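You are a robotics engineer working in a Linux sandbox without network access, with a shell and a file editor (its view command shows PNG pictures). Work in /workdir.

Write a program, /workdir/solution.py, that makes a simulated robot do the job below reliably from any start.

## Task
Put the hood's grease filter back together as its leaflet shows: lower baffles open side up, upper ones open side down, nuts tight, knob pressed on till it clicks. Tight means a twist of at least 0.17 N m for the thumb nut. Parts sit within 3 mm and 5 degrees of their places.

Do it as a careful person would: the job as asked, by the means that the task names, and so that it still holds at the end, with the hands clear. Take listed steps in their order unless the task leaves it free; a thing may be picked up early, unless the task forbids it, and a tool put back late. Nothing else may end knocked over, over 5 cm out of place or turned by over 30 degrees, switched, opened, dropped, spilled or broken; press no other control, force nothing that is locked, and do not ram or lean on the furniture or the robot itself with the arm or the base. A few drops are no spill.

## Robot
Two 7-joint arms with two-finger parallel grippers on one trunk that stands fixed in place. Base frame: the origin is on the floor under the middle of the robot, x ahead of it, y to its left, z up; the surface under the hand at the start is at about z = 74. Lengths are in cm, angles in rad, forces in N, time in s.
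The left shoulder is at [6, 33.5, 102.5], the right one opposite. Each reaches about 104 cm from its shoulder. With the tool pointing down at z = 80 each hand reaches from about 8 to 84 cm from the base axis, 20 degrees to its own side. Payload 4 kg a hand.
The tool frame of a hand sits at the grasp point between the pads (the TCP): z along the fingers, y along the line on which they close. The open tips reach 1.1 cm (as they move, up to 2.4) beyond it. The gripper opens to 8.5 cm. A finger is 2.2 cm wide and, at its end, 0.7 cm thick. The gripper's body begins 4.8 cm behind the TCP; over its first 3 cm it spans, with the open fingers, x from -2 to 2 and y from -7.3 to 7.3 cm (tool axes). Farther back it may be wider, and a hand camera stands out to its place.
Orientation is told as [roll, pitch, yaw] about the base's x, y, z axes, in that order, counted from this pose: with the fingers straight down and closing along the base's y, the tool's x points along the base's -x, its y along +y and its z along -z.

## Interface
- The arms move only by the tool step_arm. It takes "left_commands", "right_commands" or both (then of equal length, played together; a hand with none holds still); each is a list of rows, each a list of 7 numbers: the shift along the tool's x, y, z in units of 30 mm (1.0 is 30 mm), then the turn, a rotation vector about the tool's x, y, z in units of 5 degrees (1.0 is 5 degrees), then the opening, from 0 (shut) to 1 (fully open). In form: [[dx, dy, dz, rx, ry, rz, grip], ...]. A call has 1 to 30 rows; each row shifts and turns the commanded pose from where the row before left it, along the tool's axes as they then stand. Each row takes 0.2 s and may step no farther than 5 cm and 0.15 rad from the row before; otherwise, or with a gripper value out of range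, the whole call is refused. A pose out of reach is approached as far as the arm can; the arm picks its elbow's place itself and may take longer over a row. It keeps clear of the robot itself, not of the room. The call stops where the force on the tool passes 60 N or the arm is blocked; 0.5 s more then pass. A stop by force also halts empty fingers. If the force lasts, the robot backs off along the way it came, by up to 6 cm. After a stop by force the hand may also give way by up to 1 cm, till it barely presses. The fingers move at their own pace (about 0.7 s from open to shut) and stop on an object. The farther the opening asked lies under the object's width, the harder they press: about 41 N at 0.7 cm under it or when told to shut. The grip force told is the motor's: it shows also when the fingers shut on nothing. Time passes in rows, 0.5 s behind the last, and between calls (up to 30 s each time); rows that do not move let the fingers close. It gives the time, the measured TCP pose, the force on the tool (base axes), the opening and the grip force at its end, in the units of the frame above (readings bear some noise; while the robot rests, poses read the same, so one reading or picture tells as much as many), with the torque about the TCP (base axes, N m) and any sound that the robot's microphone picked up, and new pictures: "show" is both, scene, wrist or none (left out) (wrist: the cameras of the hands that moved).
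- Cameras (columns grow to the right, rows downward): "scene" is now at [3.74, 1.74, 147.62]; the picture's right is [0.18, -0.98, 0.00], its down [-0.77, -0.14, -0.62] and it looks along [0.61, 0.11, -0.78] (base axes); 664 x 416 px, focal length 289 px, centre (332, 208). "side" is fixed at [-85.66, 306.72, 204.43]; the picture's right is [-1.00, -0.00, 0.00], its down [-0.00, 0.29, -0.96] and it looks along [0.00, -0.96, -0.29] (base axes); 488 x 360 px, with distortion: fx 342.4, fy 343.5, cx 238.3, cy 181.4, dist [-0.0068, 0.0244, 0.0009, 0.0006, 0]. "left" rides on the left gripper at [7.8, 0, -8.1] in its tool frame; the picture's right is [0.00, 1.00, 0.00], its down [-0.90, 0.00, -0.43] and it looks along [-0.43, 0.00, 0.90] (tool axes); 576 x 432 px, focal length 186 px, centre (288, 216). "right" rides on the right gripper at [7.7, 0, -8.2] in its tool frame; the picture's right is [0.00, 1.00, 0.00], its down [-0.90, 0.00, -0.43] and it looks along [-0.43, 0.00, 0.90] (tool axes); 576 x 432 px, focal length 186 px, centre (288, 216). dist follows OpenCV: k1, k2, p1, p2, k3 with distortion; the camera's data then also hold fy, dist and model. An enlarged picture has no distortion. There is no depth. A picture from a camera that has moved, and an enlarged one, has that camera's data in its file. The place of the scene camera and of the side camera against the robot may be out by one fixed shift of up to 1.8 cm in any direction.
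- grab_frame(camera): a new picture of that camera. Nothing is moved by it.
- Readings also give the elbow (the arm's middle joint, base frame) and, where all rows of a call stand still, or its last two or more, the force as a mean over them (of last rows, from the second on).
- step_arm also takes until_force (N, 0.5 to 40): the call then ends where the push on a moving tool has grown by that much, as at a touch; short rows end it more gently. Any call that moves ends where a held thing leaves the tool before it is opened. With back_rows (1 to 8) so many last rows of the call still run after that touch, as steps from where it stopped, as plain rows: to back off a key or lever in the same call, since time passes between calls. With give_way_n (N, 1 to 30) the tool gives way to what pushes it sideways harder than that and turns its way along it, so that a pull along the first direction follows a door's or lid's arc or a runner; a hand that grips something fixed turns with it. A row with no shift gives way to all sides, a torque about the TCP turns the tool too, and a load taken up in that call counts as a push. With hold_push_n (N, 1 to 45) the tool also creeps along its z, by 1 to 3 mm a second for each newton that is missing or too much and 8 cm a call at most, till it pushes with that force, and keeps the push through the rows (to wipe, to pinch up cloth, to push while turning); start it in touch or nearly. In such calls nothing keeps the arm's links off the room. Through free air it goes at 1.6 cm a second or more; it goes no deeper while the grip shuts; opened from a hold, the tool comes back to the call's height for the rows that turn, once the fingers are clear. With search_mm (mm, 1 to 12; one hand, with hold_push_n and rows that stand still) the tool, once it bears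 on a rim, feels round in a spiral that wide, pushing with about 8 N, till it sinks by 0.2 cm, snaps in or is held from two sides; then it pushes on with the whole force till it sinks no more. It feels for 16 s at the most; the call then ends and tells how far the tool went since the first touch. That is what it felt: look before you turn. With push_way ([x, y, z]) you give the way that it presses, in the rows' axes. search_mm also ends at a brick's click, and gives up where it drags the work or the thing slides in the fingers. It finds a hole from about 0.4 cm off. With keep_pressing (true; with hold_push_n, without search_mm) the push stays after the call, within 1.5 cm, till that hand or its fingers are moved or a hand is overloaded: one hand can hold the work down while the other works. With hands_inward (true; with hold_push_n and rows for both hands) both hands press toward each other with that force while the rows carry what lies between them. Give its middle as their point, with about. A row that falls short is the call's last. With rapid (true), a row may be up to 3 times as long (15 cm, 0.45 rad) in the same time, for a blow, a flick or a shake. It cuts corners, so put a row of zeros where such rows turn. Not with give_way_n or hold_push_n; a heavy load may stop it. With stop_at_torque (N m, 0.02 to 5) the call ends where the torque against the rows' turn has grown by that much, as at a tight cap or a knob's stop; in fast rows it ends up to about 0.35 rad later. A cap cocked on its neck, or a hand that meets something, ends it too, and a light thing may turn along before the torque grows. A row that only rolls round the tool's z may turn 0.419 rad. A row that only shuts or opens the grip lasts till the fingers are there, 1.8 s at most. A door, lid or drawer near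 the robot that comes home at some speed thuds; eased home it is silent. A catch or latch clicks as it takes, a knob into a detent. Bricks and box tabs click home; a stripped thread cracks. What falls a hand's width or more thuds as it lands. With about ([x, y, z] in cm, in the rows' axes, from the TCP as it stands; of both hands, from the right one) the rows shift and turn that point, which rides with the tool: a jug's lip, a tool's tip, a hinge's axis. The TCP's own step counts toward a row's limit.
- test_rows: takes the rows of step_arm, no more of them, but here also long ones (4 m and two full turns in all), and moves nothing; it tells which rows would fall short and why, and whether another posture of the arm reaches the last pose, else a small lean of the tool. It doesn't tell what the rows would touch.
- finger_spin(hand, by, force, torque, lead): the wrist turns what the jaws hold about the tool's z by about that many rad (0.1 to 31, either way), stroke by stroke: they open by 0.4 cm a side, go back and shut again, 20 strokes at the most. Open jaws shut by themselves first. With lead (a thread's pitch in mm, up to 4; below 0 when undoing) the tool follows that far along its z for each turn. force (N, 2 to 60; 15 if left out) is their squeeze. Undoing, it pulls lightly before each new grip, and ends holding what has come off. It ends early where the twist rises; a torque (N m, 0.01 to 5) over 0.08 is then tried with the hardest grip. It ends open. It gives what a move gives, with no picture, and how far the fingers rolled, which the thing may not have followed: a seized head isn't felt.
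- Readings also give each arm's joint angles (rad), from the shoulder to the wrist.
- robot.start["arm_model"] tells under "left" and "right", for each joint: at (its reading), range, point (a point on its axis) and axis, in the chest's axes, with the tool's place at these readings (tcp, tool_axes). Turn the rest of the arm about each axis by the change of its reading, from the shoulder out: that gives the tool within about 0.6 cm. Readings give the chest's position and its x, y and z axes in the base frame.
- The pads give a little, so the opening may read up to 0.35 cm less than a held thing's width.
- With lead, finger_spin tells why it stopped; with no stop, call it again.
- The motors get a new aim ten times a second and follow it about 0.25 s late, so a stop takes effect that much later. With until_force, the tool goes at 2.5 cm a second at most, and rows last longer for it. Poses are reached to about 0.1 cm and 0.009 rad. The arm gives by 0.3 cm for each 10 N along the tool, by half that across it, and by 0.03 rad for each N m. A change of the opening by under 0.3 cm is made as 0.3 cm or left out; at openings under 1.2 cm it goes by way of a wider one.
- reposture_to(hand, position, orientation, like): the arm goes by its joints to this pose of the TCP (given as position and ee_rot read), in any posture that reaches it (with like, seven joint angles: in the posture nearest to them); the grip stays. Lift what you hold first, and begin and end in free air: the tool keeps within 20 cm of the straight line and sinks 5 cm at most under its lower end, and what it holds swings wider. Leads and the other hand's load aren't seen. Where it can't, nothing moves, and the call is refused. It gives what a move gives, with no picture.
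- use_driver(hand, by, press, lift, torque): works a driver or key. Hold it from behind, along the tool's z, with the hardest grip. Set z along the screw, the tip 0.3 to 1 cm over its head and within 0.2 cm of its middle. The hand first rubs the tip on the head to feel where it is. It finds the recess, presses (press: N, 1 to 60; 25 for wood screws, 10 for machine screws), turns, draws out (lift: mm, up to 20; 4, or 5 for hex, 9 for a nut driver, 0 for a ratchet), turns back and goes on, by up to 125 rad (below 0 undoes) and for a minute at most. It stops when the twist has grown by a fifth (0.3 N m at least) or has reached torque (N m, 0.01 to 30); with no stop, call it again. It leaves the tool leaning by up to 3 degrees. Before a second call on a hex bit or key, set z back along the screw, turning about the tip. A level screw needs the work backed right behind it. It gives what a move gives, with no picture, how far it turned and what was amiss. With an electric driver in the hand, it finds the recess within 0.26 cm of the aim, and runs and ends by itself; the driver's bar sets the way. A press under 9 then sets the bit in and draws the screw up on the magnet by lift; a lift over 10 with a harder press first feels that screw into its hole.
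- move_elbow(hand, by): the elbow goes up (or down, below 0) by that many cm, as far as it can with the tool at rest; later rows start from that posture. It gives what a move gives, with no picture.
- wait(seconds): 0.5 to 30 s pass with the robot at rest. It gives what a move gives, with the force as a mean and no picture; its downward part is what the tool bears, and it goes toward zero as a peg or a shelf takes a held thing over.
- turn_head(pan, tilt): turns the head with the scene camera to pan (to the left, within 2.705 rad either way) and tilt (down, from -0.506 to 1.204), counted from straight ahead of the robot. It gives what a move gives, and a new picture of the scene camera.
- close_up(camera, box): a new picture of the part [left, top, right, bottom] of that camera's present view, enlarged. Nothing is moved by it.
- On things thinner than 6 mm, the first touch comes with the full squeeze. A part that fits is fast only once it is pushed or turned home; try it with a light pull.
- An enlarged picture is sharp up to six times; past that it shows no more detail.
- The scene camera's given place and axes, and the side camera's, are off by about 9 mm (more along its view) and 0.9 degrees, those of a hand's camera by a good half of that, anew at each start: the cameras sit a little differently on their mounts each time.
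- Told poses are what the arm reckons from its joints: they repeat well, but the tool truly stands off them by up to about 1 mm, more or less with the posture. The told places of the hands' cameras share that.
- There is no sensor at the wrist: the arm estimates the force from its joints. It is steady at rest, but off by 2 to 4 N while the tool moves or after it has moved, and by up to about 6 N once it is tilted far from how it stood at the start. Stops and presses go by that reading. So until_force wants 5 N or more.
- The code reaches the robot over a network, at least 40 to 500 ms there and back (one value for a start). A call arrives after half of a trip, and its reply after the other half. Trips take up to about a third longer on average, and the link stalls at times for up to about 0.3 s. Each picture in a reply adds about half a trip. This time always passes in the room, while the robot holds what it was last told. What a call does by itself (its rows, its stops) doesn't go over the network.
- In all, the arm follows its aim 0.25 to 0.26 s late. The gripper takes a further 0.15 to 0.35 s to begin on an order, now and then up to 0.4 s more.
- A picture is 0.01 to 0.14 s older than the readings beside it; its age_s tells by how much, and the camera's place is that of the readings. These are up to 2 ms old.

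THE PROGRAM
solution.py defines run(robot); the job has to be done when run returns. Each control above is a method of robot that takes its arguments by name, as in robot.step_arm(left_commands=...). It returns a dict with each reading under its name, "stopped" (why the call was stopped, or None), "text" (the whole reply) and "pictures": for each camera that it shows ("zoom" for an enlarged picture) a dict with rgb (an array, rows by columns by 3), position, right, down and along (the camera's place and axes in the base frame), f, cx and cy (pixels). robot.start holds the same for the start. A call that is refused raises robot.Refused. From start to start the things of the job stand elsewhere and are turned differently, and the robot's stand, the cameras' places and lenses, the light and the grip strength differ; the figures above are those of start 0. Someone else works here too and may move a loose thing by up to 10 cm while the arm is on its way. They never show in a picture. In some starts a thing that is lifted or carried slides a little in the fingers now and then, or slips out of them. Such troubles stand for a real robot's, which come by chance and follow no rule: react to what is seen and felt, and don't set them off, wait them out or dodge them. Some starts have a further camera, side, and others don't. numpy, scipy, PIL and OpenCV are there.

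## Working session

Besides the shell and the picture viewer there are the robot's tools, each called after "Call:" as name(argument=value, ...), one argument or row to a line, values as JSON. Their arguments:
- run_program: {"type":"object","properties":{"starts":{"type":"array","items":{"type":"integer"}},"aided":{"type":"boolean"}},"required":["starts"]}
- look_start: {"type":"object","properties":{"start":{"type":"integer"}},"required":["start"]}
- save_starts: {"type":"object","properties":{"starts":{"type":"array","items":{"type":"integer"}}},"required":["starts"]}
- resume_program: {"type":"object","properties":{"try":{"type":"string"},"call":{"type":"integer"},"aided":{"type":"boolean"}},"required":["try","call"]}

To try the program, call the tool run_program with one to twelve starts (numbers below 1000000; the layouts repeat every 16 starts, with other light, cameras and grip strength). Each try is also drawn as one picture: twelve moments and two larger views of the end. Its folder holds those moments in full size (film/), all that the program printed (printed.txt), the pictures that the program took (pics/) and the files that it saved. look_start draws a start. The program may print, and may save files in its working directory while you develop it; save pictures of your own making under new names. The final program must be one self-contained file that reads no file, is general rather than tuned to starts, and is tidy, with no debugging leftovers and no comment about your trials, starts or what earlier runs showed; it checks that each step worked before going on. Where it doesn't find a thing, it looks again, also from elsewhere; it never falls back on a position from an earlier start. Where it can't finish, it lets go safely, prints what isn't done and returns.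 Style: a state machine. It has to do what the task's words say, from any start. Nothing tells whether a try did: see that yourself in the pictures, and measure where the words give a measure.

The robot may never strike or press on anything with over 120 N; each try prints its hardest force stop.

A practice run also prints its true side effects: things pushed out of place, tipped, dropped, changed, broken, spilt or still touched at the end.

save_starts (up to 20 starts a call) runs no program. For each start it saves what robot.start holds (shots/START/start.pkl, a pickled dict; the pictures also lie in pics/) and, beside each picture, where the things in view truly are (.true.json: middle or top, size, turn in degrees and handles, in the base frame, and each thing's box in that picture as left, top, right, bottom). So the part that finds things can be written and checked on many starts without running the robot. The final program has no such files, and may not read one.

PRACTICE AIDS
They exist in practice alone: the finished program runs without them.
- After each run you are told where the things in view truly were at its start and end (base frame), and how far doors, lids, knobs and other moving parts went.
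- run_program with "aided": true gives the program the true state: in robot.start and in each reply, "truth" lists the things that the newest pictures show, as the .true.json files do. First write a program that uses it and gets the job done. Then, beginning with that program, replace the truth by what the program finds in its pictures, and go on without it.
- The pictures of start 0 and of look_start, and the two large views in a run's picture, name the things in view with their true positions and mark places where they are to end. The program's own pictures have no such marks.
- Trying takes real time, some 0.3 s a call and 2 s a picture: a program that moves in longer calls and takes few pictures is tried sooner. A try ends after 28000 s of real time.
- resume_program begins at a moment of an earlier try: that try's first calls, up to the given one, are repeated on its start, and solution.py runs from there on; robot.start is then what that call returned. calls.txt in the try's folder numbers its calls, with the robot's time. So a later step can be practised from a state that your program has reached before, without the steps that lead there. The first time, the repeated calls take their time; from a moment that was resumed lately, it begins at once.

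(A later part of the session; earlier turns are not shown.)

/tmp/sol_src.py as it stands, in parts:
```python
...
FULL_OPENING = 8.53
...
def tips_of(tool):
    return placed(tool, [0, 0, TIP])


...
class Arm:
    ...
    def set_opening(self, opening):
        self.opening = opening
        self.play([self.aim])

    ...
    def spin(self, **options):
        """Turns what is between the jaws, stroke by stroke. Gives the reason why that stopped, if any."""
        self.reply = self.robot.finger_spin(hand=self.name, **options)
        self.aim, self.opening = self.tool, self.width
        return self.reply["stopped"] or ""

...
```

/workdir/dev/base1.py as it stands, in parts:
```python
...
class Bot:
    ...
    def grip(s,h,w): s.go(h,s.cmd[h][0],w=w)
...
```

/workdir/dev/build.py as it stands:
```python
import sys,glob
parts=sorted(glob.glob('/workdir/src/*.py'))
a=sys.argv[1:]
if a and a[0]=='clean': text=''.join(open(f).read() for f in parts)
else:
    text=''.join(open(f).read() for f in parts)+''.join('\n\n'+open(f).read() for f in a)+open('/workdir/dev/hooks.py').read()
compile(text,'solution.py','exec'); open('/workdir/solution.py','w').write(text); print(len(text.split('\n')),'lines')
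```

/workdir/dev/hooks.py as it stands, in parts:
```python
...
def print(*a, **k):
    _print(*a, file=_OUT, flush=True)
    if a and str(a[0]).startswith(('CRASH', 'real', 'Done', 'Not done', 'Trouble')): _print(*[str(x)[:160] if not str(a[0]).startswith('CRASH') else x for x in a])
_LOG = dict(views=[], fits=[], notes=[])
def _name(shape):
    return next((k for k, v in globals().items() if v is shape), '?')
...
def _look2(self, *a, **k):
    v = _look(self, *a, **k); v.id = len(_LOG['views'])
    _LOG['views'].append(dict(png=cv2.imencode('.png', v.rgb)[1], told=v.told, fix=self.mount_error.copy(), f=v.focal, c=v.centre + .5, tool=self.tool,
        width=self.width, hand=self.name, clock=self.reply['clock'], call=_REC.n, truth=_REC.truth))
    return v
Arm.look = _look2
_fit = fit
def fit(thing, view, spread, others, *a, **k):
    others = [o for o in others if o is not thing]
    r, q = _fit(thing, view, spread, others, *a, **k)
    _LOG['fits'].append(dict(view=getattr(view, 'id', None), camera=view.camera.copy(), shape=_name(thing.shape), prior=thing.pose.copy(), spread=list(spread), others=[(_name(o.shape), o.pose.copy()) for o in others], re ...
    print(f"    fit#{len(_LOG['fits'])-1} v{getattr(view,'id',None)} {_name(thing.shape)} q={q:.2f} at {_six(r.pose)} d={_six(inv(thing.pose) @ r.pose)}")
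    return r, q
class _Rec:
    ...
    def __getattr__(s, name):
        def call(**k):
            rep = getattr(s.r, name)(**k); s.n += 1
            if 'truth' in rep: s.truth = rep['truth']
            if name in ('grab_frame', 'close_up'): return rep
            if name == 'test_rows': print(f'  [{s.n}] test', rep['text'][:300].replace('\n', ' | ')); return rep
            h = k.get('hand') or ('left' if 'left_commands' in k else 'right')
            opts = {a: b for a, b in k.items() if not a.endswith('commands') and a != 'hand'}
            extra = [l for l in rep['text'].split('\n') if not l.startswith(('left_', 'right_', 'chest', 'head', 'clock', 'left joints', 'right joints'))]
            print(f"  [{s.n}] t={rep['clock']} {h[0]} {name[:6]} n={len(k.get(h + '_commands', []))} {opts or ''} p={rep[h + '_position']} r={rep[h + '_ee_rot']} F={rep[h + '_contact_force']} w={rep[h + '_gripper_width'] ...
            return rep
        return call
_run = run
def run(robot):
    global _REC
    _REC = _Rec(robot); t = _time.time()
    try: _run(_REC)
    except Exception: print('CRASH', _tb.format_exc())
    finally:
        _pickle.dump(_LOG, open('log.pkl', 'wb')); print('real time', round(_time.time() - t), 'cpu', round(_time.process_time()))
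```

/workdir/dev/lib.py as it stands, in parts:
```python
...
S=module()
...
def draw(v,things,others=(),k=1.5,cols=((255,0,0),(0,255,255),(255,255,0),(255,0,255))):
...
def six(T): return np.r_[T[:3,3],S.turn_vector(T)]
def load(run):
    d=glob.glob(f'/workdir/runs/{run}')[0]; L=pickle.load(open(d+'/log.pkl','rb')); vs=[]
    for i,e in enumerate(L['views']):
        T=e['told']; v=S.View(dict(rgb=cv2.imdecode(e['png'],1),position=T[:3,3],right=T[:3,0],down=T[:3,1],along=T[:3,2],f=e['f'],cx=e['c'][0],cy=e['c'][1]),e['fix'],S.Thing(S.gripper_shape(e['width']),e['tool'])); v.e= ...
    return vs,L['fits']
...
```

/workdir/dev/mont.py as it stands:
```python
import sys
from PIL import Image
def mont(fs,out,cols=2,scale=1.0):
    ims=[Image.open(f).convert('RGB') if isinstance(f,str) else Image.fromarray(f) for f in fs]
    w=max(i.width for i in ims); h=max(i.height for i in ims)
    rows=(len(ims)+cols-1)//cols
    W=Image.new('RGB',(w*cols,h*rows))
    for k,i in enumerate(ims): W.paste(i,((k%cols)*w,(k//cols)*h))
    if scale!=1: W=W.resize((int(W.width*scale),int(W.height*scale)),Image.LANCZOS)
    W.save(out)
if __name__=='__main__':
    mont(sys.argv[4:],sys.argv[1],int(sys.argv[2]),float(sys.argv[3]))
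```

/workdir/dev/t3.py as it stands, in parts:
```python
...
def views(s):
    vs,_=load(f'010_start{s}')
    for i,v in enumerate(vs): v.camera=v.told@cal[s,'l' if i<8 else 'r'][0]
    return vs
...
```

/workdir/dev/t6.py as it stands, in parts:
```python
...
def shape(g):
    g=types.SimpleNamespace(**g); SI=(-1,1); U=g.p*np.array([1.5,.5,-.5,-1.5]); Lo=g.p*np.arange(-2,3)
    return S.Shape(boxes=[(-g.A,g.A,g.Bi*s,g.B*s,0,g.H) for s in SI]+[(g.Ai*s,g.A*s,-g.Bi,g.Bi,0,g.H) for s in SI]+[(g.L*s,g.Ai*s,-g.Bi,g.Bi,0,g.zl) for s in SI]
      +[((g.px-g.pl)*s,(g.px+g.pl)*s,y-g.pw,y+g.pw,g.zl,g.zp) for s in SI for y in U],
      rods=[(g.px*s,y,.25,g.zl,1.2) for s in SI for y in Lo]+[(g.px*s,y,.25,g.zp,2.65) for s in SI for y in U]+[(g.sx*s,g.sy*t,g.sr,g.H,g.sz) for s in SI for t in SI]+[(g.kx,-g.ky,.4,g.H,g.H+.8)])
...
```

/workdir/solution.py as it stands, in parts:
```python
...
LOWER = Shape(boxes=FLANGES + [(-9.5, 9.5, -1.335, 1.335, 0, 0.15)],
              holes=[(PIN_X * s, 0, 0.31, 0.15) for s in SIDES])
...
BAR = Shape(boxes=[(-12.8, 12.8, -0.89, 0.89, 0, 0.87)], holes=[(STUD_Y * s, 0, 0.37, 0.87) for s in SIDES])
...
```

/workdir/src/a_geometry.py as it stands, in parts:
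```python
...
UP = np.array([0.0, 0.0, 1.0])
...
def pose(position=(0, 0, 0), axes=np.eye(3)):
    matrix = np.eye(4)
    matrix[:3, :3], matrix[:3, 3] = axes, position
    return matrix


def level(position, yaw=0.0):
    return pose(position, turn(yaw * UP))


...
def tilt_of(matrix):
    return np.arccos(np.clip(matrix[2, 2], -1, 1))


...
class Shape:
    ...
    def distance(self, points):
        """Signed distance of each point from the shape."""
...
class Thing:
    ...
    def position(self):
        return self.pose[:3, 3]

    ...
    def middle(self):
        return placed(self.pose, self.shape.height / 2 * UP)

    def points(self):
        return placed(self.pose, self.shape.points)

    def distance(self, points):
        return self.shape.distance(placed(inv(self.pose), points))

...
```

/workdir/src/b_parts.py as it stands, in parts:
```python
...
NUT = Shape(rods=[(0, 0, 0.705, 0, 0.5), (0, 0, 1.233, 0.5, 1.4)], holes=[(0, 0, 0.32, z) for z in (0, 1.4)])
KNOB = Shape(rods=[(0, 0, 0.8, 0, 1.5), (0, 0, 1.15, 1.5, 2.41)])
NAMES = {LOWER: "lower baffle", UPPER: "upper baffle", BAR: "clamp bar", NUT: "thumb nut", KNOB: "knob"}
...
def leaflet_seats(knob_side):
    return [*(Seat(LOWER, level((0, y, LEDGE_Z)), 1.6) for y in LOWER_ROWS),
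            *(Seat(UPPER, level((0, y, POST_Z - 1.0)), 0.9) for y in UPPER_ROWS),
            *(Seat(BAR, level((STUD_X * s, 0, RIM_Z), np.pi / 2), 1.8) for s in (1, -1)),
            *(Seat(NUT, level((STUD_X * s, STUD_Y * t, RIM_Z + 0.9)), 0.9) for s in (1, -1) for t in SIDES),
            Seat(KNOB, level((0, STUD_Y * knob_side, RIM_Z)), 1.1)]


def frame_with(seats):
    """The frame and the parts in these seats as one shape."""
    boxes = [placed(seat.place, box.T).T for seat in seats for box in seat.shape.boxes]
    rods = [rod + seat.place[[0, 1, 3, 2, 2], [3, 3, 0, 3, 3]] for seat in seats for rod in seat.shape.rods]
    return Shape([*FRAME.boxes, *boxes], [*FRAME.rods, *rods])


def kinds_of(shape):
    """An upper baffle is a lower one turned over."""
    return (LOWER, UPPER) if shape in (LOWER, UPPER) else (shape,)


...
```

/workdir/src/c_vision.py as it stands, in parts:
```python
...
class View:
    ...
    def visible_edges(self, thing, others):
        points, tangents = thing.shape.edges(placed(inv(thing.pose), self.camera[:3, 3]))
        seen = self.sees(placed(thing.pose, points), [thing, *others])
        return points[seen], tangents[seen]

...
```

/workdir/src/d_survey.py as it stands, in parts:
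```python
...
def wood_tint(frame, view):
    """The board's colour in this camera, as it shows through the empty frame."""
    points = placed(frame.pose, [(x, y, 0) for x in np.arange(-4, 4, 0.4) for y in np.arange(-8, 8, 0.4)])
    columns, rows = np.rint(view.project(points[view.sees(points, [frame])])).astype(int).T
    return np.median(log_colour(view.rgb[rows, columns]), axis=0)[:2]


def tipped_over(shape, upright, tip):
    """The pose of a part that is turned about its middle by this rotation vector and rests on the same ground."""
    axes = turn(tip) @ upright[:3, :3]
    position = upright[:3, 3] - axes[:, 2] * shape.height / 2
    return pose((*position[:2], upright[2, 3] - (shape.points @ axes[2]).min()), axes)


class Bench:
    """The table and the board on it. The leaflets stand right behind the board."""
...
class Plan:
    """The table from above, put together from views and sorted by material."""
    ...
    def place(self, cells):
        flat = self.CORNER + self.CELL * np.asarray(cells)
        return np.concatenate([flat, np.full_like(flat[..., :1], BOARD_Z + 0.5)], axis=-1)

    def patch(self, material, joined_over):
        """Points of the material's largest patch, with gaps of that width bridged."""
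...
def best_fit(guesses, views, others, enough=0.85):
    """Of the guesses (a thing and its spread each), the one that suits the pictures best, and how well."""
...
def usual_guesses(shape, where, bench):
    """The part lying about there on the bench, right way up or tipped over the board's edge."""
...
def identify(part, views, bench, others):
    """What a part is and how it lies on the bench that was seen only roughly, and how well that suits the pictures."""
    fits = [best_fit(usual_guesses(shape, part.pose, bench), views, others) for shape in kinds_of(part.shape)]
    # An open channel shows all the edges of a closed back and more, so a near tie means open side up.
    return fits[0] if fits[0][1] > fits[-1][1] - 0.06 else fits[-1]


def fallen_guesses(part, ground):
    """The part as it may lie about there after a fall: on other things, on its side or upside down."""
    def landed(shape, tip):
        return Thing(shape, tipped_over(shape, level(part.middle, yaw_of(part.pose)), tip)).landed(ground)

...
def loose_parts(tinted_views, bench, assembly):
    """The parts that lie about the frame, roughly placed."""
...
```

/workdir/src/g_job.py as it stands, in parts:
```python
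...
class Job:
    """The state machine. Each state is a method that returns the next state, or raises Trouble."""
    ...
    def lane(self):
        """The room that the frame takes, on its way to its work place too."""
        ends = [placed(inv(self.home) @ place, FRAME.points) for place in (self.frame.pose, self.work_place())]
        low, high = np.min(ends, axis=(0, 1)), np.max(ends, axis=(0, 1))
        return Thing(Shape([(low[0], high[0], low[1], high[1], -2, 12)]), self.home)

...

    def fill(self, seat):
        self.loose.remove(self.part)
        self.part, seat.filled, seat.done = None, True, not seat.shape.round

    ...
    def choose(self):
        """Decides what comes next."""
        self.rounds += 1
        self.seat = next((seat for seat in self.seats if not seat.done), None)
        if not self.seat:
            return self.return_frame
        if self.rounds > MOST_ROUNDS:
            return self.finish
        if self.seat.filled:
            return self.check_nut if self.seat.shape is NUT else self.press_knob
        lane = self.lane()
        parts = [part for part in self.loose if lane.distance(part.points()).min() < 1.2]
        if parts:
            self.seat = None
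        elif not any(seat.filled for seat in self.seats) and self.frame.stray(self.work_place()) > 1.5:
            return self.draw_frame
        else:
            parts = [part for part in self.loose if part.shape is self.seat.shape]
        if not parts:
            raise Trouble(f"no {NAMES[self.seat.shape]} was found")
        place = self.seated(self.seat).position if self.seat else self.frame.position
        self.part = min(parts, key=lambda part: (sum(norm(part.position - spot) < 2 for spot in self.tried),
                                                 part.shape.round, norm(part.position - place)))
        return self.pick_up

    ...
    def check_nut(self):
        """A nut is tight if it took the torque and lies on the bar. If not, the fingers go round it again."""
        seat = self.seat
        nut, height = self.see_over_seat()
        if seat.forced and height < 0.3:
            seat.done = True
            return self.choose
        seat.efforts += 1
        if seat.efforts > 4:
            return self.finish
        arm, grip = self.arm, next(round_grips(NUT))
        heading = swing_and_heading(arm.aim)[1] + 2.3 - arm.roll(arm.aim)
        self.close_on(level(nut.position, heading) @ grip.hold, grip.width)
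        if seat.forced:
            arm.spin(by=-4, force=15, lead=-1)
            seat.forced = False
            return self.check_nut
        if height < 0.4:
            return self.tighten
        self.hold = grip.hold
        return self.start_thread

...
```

```bash
cd /workdir && cat > dev/sub.py <<'EOF'
def sub(p, *pairs):
    p='/workdir/src/'+p if '/' not in p else p
    s=open(p).read()
    for a,b in pairs:
        assert s.count(a)==1,(p,a,s.count(a))
        s=s.replace(a,b)
    open(p,'w').write(s)
def between(p,a,b,new):
    p='/workdir/src/'+p if '/' not in p else p
    s=open(p).read(); i=s.index(a); j=s.index(b,i) if b else len(s)
    open(p,'w').write(s[:i]+new+s[j:])
EOF
cd dev && python3 - <<'EOF'
from sub import *
sub('b_parts.py',('''    rods = [rod + seat.place[[0, 1, 3, 2, 2], [3, 3, 0, 3, 3]] for seat in seats for rod in seat.shape.rods]
''','''    rods = [(*seat.place[:2, 3], radius, *np.add(ends, seat.place[2, 3]))
            for seat in seats for _, _, radius, *ends in seat.shape.rods]
'''))
sub('g_job.py',
('''    def fill(self, seat):''','''    def tries(self, part):
        return sum(norm(part.position - spot) < 2 for spot in self.tried)

    def fill(self, seat):'''),
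('if lane.distance(part.points()).min() < 1.2]','if lane.distance(part.points()).min() < 1.2 and self.tries(part) < 4]'),
('''(sum(norm(part.position - spot) < 2 for spot in self.tried),
                                                 part.shape.round, norm(part.position - place)))''','''(self.tries(part), part.shape.round, norm(part.position - place)))'''),
('''            arm.spin(by=-4, force=15, lead=-1)
''','''            arm.spin(by=-4, force=15, lead=-1)
            arm.set_opening(grip.opening)
'''))
sub('/workdir/dev/hooks.py',
('def fit(thing, view, spread, others, *a, **k):','def fit(thing, views, spread, others, *a, **k):\n    view = views[0]'),
('_fit(thing, view, spread','_fit(thing, views, spread'),
("dict(view=getattr(view, 'id', None),","dict(view=getattr(view, 'id', None), views=[v.id for v in views],"),
("""    print(f"    fit#""","""    if not _QUIET: print(f"    fit#"""),
("_fit = fit\n","_fit = fit; _QUIET = []\n"),
("            rep = getattr(s.r, name)(**k); s.n += 1\n","            rep = (globals().get('_inject') or (lambda r, name, k: getattr(r, name)(**k)))(s.r, name, k); s.n += 1\n"),
("_run = run\n","""_init = Job.__init__
def _init2(self, robot):
    global _JOB
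    _JOB = self; _init(self, robot)
Job.__init__ = _init2
def _pack(t): return (_name(t.shape), t.pose.copy(), None if _name(t.shape) != '?' else (t.shape.boxes.copy(), t.shape.rods.copy()))
_ff = find_fallen
def find_fallen(part, views, ground, *a, **k):
    _QUIET.append(1); t = _time.process_time()
    try: seen, q = _ff(part, views, ground, *a, **k)
    finally: _QUIET.pop()
    truth = [e for e in (views[-1].e['truth'] or []) if e['name'] in NAMES[part.shape]]
    near = min(truth, key=lambda e: norm(e['centre'] - seen.middle), default=None)
    _LOG['notes'].append(dict(part=_pack(part), views=[v.id for v in views], ground=[_pack(g) for g in ground], seen=_pack(seen), q=q, truth=near))
    print(f"fallen#{len(_LOG['notes'])-1} v{views[0].id} {_name(part.shape)} from {part.middle.round(1)} -> {_name(seen.shape)} q={q:.2f} mid {seen.middle.round(1)} tilt {np.degrees(tilt_of(seen.pose)):.0f} | truth", near and (near['centre'], near['tilt']), f'cpu {_time.process_time() - t:.0f}')
    return seen, q
_run = run
"""),
("truth=_REC.truth))\n","truth=_REC.truth))\n    v.e = _LOG['views'][-1]\n"),
("if a and str(a[0]).startswith(('CRASH', 'real', 'Done', 'Not done', 'Trouble')):","if a and str(a[0]).startswith(('CRASH', 'real', 'Done', 'Not done')):"),
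("print('real time', round(_time.time() - t),","print('real time', round(_time.time() - t), 'troubles', _JOB.troubles,"))
open('inject.py','w').write('''# practice: drops parts on purpose near the frame, and skips the spinning
_RND = np.random.default_rng(); _ARMED = dict(part=None, rows=None)
def _inject(r, name, k):
    job = globals().get('_JOB')
    if name != 'step_arm' or job is None or job.hold is None or not job.seat or job.arm.opening > 0:
        if job is not None and job.hold is None: _ARMED['part'] = None
        return getattr(r, name)(**k)
    if _ARMED['part'] is None:
        _ARMED['part'] = job.part
        far = max(norm(job.part.position[:2] - job.target[:2, 3]), 1)
        inside = 16 if not job.part.shape.round else 14
        first = 5 + max(far - inside - norm(job.target[:2, 3] - job.frame.position[:2]), 0) / 2.5
        last = 5 + far / 2.5 + (10 if not job.part.shape.round else 18)
        _ARMED['rows'] = int(_RND.uniform(first, last)) if _RND.random() < _P_DROP[job.part.shape.round] else None
    key = job.arm.name + '_commands'; rows = k[key]
    if _ARMED['rows'] is None: return r.step_arm(**k)
    if _ARMED['rows'] >= len(rows):
        _ARMED['rows'] -= len(rows); return r.step_arm(**k)
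    j = max(_ARMED['rows'] - 1, 0); _ARMED['rows'] = None
    g = (max(job.arm.width + 0.6, 1.3)) / FULL_OPENING
    tail = (rows[j:j + 3] + [[0.] * 7] * 3)[:3]
    r.step_arm(**{key: (rows[:j] + [[*row[:6], g] for row in tail])[-30:]})
    rep = r.step_arm(**{key: [[0, 0, -0.01, 0, 0, 0, 0]]}) if tips_of(job.arm.aim)[2] > 0 else None
    rep['stopped'] = 'INJECTED: the held thing left the tool'
    return rep
_P_DROP = {False: 0.4, True: 0.55}
def _tighten(self):
    self.arm.set_opening(2 * NUT.half_width + 1.3); self.seat.done = True
    return self.choose
_tighten.__name__ = 'tighten'; Job.tighten = _tighten
''')
open('seeded.py','w').write('''# practice: seeds the search for a fallen part with the truth
_plain_find = find_fallen
def find_fallen(part, views, ground):
    truth = [e for v in views for e in (v.e['truth'] or []) if e['name'] in NAMES[part.shape]]
    known = [g.middle for g in ground if g.shape in kinds_of(part.shape)]
    truth = [e for e in truth if all(norm(e['centre'] - m) > 0.9 for m in known)]
    if not truth or part.shape is KNOB:
        seen, q = fit(Thing(part.shape, level(part.position)).landed(ground), views, (2, 2, 1, 0, 0, 0), ground[1:]) if part.shape.round else (part, 0)
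        return _plain_find(seen, views, ground)
    e = min(truth, key=lambda e: norm(e['centre'] - part.middle))
    seed = Thing(part.shape, level(np.array(e['centre']) - part.shape.height / 2 * UP, np.radians(e['yaw']) + (0 if e['size'][0] > e['size'][1] else np.pi / 2)))
    guesses = [(Thing(g.shape, pose(e['centre'] - g.middle) @ g.pose), (0.15, 0.15, 0.15, *s[3:])) for g, s in fallen_guesses(seed, ground)]
    return best_fit(guesses, views, ground[1:], enough=1)
''')
EOF
cat > t8.py <<'EOF'
from lib import *
import time
V,F=load('014_start26')
for i in (111,146): print(i,V[i].e['clock'])
print([ (t['name'],t['size'],t['yaw'],t['tilt']) for t in V[146].e['truth']])
seats=S.leaflet_seats(-1)
fr=S.Thing(S.FRAME,S.level((61.9,.1,75.2),-0.005))
for v,n in ((111,10),(146,14)):
    t=time.time(); sh=S.frame_with(seats[:n]); print(len(sh.points),time.time()-t)
    for d in ((0,0),(3,0),(3,9),(-3,-9),(0,4.2),(0,2.1)):
        r,q=S.fit(S.Thing(sh,fr.pose@S.pose([*d,0])),[V[v]],(3,3,0,0,0,.08) if d[0] else (.6,.6,0,0,0,.04),[]); print(d,round(q,2),six(r.pose))
# survey
tints={}
for h,i in (('left',1),('right',5)):
    tints[h]=S.wood_tint(S.Thing(S.FRAME,S.level((75.2,.2,75.2),np.radians(1))),V[i]); 
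vs=[(V[i],tints[V[i].e['hand']]) for i in range(9,13)]
plan=S.Plan(vs); bench=S.Bench(plan.patch('wood',.75),plan.patch('table',4))
asm=[fr]+[S.Thing(s.shape,fr.pose@s.place) for s in seats[:14]]
t=time.time(); P=S.loose_parts([(V[i],tints[V[i].e['hand']]) for i in range(147,151)],bench,asm); print(time.time()-t)
print([(S.NAMES[p.shape],p.position) for p in P])
g=[bench.surroundings,bench.board,*asm]
for sh in (S.NUT,S.LOWER):
    t=time.time(); G=S.fallen_guesses(S.Thing(sh,S.level((60,3,81))),g); print(len(G),time.time()-t,[round(x.middle[2],1) for x,_ in G])
EOF
python3 t8.py
```

```text
111 661.3
146 1416.7
[('filter frame', [25.6, 20.2, 4.0], -90.0, 0), ('baffle', [3.0, 19.0, 1.2], -91.0, 0), ('baffle', [3.0, 19.0, 1.2], -91.0, 0), ('baffle', [3.0, 19.0, 1.2], -90.0, 0), ('baffle', [3.0, 19.0, 1.2], -91.0, 0), ('baffle', [3.0, 19.0, 1.2], -90.0, 0), ('baffle', [3.0, 19.0, 1.2], 89.0, 180), ('baffle', [3.0, 19.0, 1.2], 89.0, 180), ('baffle', [3.0, 19.0, 1.2], 89.0, 180), ('baffle', [3.0, 19.0, 1.2], 89.0, 180), ('clamp bar', [25.6, 1.8, 0.9], -91.0, 0), ('clamp bar', [25.6, 1.8, 0.9], -91.0, 0), ('thumb nut', [2.5, 2.5, 1.4], -63.0, 180), ('thumb nut', [2.5, 2.5, 1.4], -82.0, 0), ('thumb nut', [2.5, 2.5, 1.4], -161.0, 0), ('thumb nut', [2.5, 2.5, 1.4], 140.0, 0)]
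4552 0.24315929412841797
(0, 0) 0.78 [61.912  0.229 75.2    0.     0.     0.005]
(3, 0) 0.76 [61.914  0.257 75.2    0.     0.     0.005]
(3, 9) 0.44 [61.877  3.375 75.2    0.     0.    -0.002]
(-3, -9) 0.35 [61.917 -4.816 75.2    0.     0.     0.007]
(0, 4.2) 0.48 [61.894  4.56  75.2    0.     0.    -0.004]
(0, 2.1) 0.44 [61.879  3.367 75.2    0.     0.    -0.002]
5110 0.25528812408447266
(0, 0) 0.86 [61.875  0.245 75.2    0.     0.    -0.014]
(3, 0) 0.86 [61.875  0.245 75.2    0.     0.    -0.014]
(3, 9) 0.57 [61.933  4.46  75.2    0.     0.    -0.019]
(-3, -9) 0.46 [61.827 -2.77  75.2    0.     0.    -0.015]
(0, 4.2) 0.56 [61.934  4.456 75.2    0.     0.    -0.019]
(0, 2.1) 0.49 [61.937  3.234 75.2    0.     0.    -0.022]
1.9528295993804932
[('thumb nut', array([49.75, -7.25, 74.  ])), ('knob', array([48.25, -4.  , 74.  ]))]
38 0.045458316802978516 [np.float64(78.1), np.float64(78.4), np.float64(78.4), np.float64(78.4), np.float64(78.4), np.float64(78.4), np.float64(78.6), np.float64(78.6), np.float64(78.6), np.float64(78.6), np.float64(78.6), np.float64(78.6), np.float64(78.6), np.float64(78.6), np.float64(78.6), np.float64(78.6), np.float64(78.6), np.float64(78.6), np.float64(78.6), np.float64(78.6), np.float64(78.6), np.float64(78.6), np.float64(78.6), np.float64(78.6), np.float64(78.8), np.float64(78.8), np.float64(78.8), np.float64(78.8), np.float64(78.8), np.float64(78.8), np.float64(78.8), np.float64(78.8), np.float64(78.6), np.float64(78.6), np.float64(78.6), np.float64(78.6), np.float64(78.6), np.float64(78.1)]
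12 0.18420124053955078 [np.float64(79.5), np.float64(79.6), np.float64(79.2), np.float64(78.6), np.float64(79.5), np.float64(79.6), np.float64(79.8), np.float64(79.6), np.float64(78.8), np.float64(78.6), np.float64(79.5), np.float64(79.6)]
```

```bash
cd /workdir/dev && cat > t9.py <<'EOF'
from lib import *
import json,collections
c=collections.Counter()
for f in glob.glob('/workdir/shots/*/pics/*scene*.true.json')+glob.glob('/workdir/shots/*/*scene*.true.json'):
    d=json.load(open(f)); d=d if isinstance(d,list) else d.get('things',d)
    for t in d: c[t['name'],round(t.get('tilt',0)/10)*10]+=1
print(sorted(c.items()))
V,F=load('014_start26'); ims=[]
for v,p in ((151,(49.78,-8.25,74)),(128,(47.43,-12,74)),(140,(37.5,13.86,74))):
    for tip in (0,np.pi):
        r,q=S.fit(S.Thing(S.NUT,S.tipped_over(S.NUT,S.level(p),np.array([tip,0,0]))),[V[v]],(.8,.8,.08,0,0,0),[]); print(v,tip,round(q,2),len(V[v].visible_edges(r,[])[0]))
        ims.append(draw(V[v],[r],k=.9))
mont(ims,'/workdir/pics/a.png',2,1)
EOF
python3 t9.py
```

```text
[(('baffle', 0), 76), (('baffle', 10), 1), (('baffle', 20), 2), (('baffle', 30), 1), (('baffle', 180), 64), (('clamp bar', 0), 32), (('filter frame', 0), 16), (('thumb nut', 0), 57), (('thumb nut', 50), 1), (('thumb nut', 60), 2), (('thumb nut', 70), 1), (('thumb nut', 90), 3)]
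151 0 0.79 93
151 3.141592653589793 0.79 146
128 0 0.94 71
128 3.141592653589793 0.56 127
140 0 0.97 77
140 3.141592653589793 0.56 130
```

View /workdir/pics/a.png

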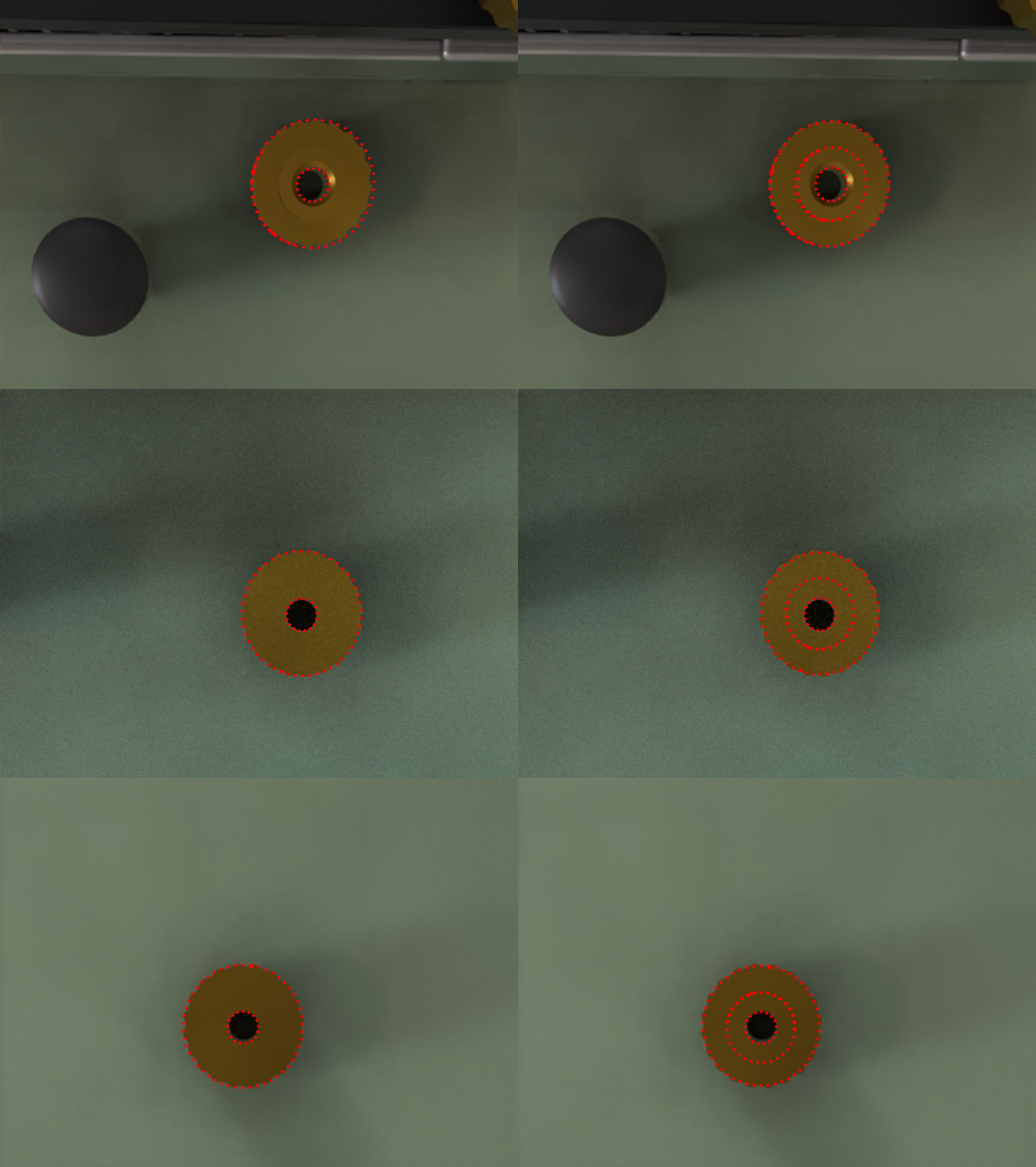

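```bash
cd /workdir/dev && python3 - <<'EOF'
from sub import *
between('d_survey.py','def identify(','def fallen_guesses(','''def identify(part, views, bench, others):
    """What a part is and how it lies on the bench that was seen only roughly, and how well that suits the pictures."""
    guesses = list(usual_guesses(kinds_of(part.shape)[-1], part.pose, bench))
    plain = best_fit(guesses, views, others)
    if part.shape is BAR:
        return plain
    if part.shape.round:
        guesses = [(Thing(part.shape, tipped_over(part.shape, thing.pose, [np.pi, 0, 0])), spread)
                   for thing, spread in guesses if tilt_of(thing.pose) < 0.1]
    else:
        guesses = usual_guesses(LOWER, part.pose, bench)
    # The hollow side of a part shows all the edges of its plain side and more, so it wins a near tie.
    hollow = best_fit(guesses, views, others)
    return hollow if hollow[1] > plain[1] - 0.06 else plain


''')
EOF
cd .. && python3 dev/build.py dev/inject.py dev/seeded.py && python3 -m pyflakes solution.py 2>/dev/null | head
```

```text
1636 lines
```

```bash
cd /workdir; ls; ls src dev runs | head -100; wc -l src/*.py dev/*.py
```

```text
dev
old
pics
runs
shots
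solution.py
src
start0
summ.py
dev:
base0.py
base1.py
build.py
cal010.pkl
geo.py
geo_cams.pkl
hooks.py
inject.py
lib.py
meas.py
mont.py
mounts.py
seeded.py
show.py
stats.py
sub.py
t1.py
t2.py
t3.py
t4.py
t5.py
t6.py
t7.py
t8.py
t9.py
tr.sh
truth.py
vis0.py
x1.py
x2.py

runs:
002_start3
003_start3
004_start3
005_start3
006_start3
007_start3
008_start3
009_start3
010_start0
010_start10
010_start11
010_start2
010_start4
010_start6
010_start7
010_start8
011_start3
012_start3
013_start0
013_start8
014_start1
014_start12
014_start14
014_start26
014_start5
014_start9

src:
a_geometry.py
b_parts.py
c_vision.py
d_survey.py
e_arm.py
f_grips.py
g_job.py
   194 src/a_geometry.py
    83 src/b_parts.py
   164 src/c_vision.py
   234 src/d_survey.py
   186 src/e_arm.py
   109 src/f_grips.py
   552 src/g_job.py
    36 dev/base0.py
    38 dev/base1.py
     7 dev/build.py
    53 dev/geo.py
    66 dev/hooks.py
    30 dev/inject.py
    34 dev/lib.py
    42 dev/meas.py
    12 dev/mont.py
    14 dev/mounts.py
    13 dev/seeded.py
     9 dev/show.py
    16 dev/stats.py
    11 dev/sub.py
    15 dev/t1.py
    15 dev/t2.py
    17 dev/t3.py
    28 dev/t4.py
    23 dev/t5.py
    35 dev/t6.py
    28 dev/t7.py
    23 dev/t8.py
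    13 dev/t9.py
     8 dev/truth.py
    43 dev/vis0.py
    32 dev/x1.py
     4 dev/x2.py
  2187 total
```

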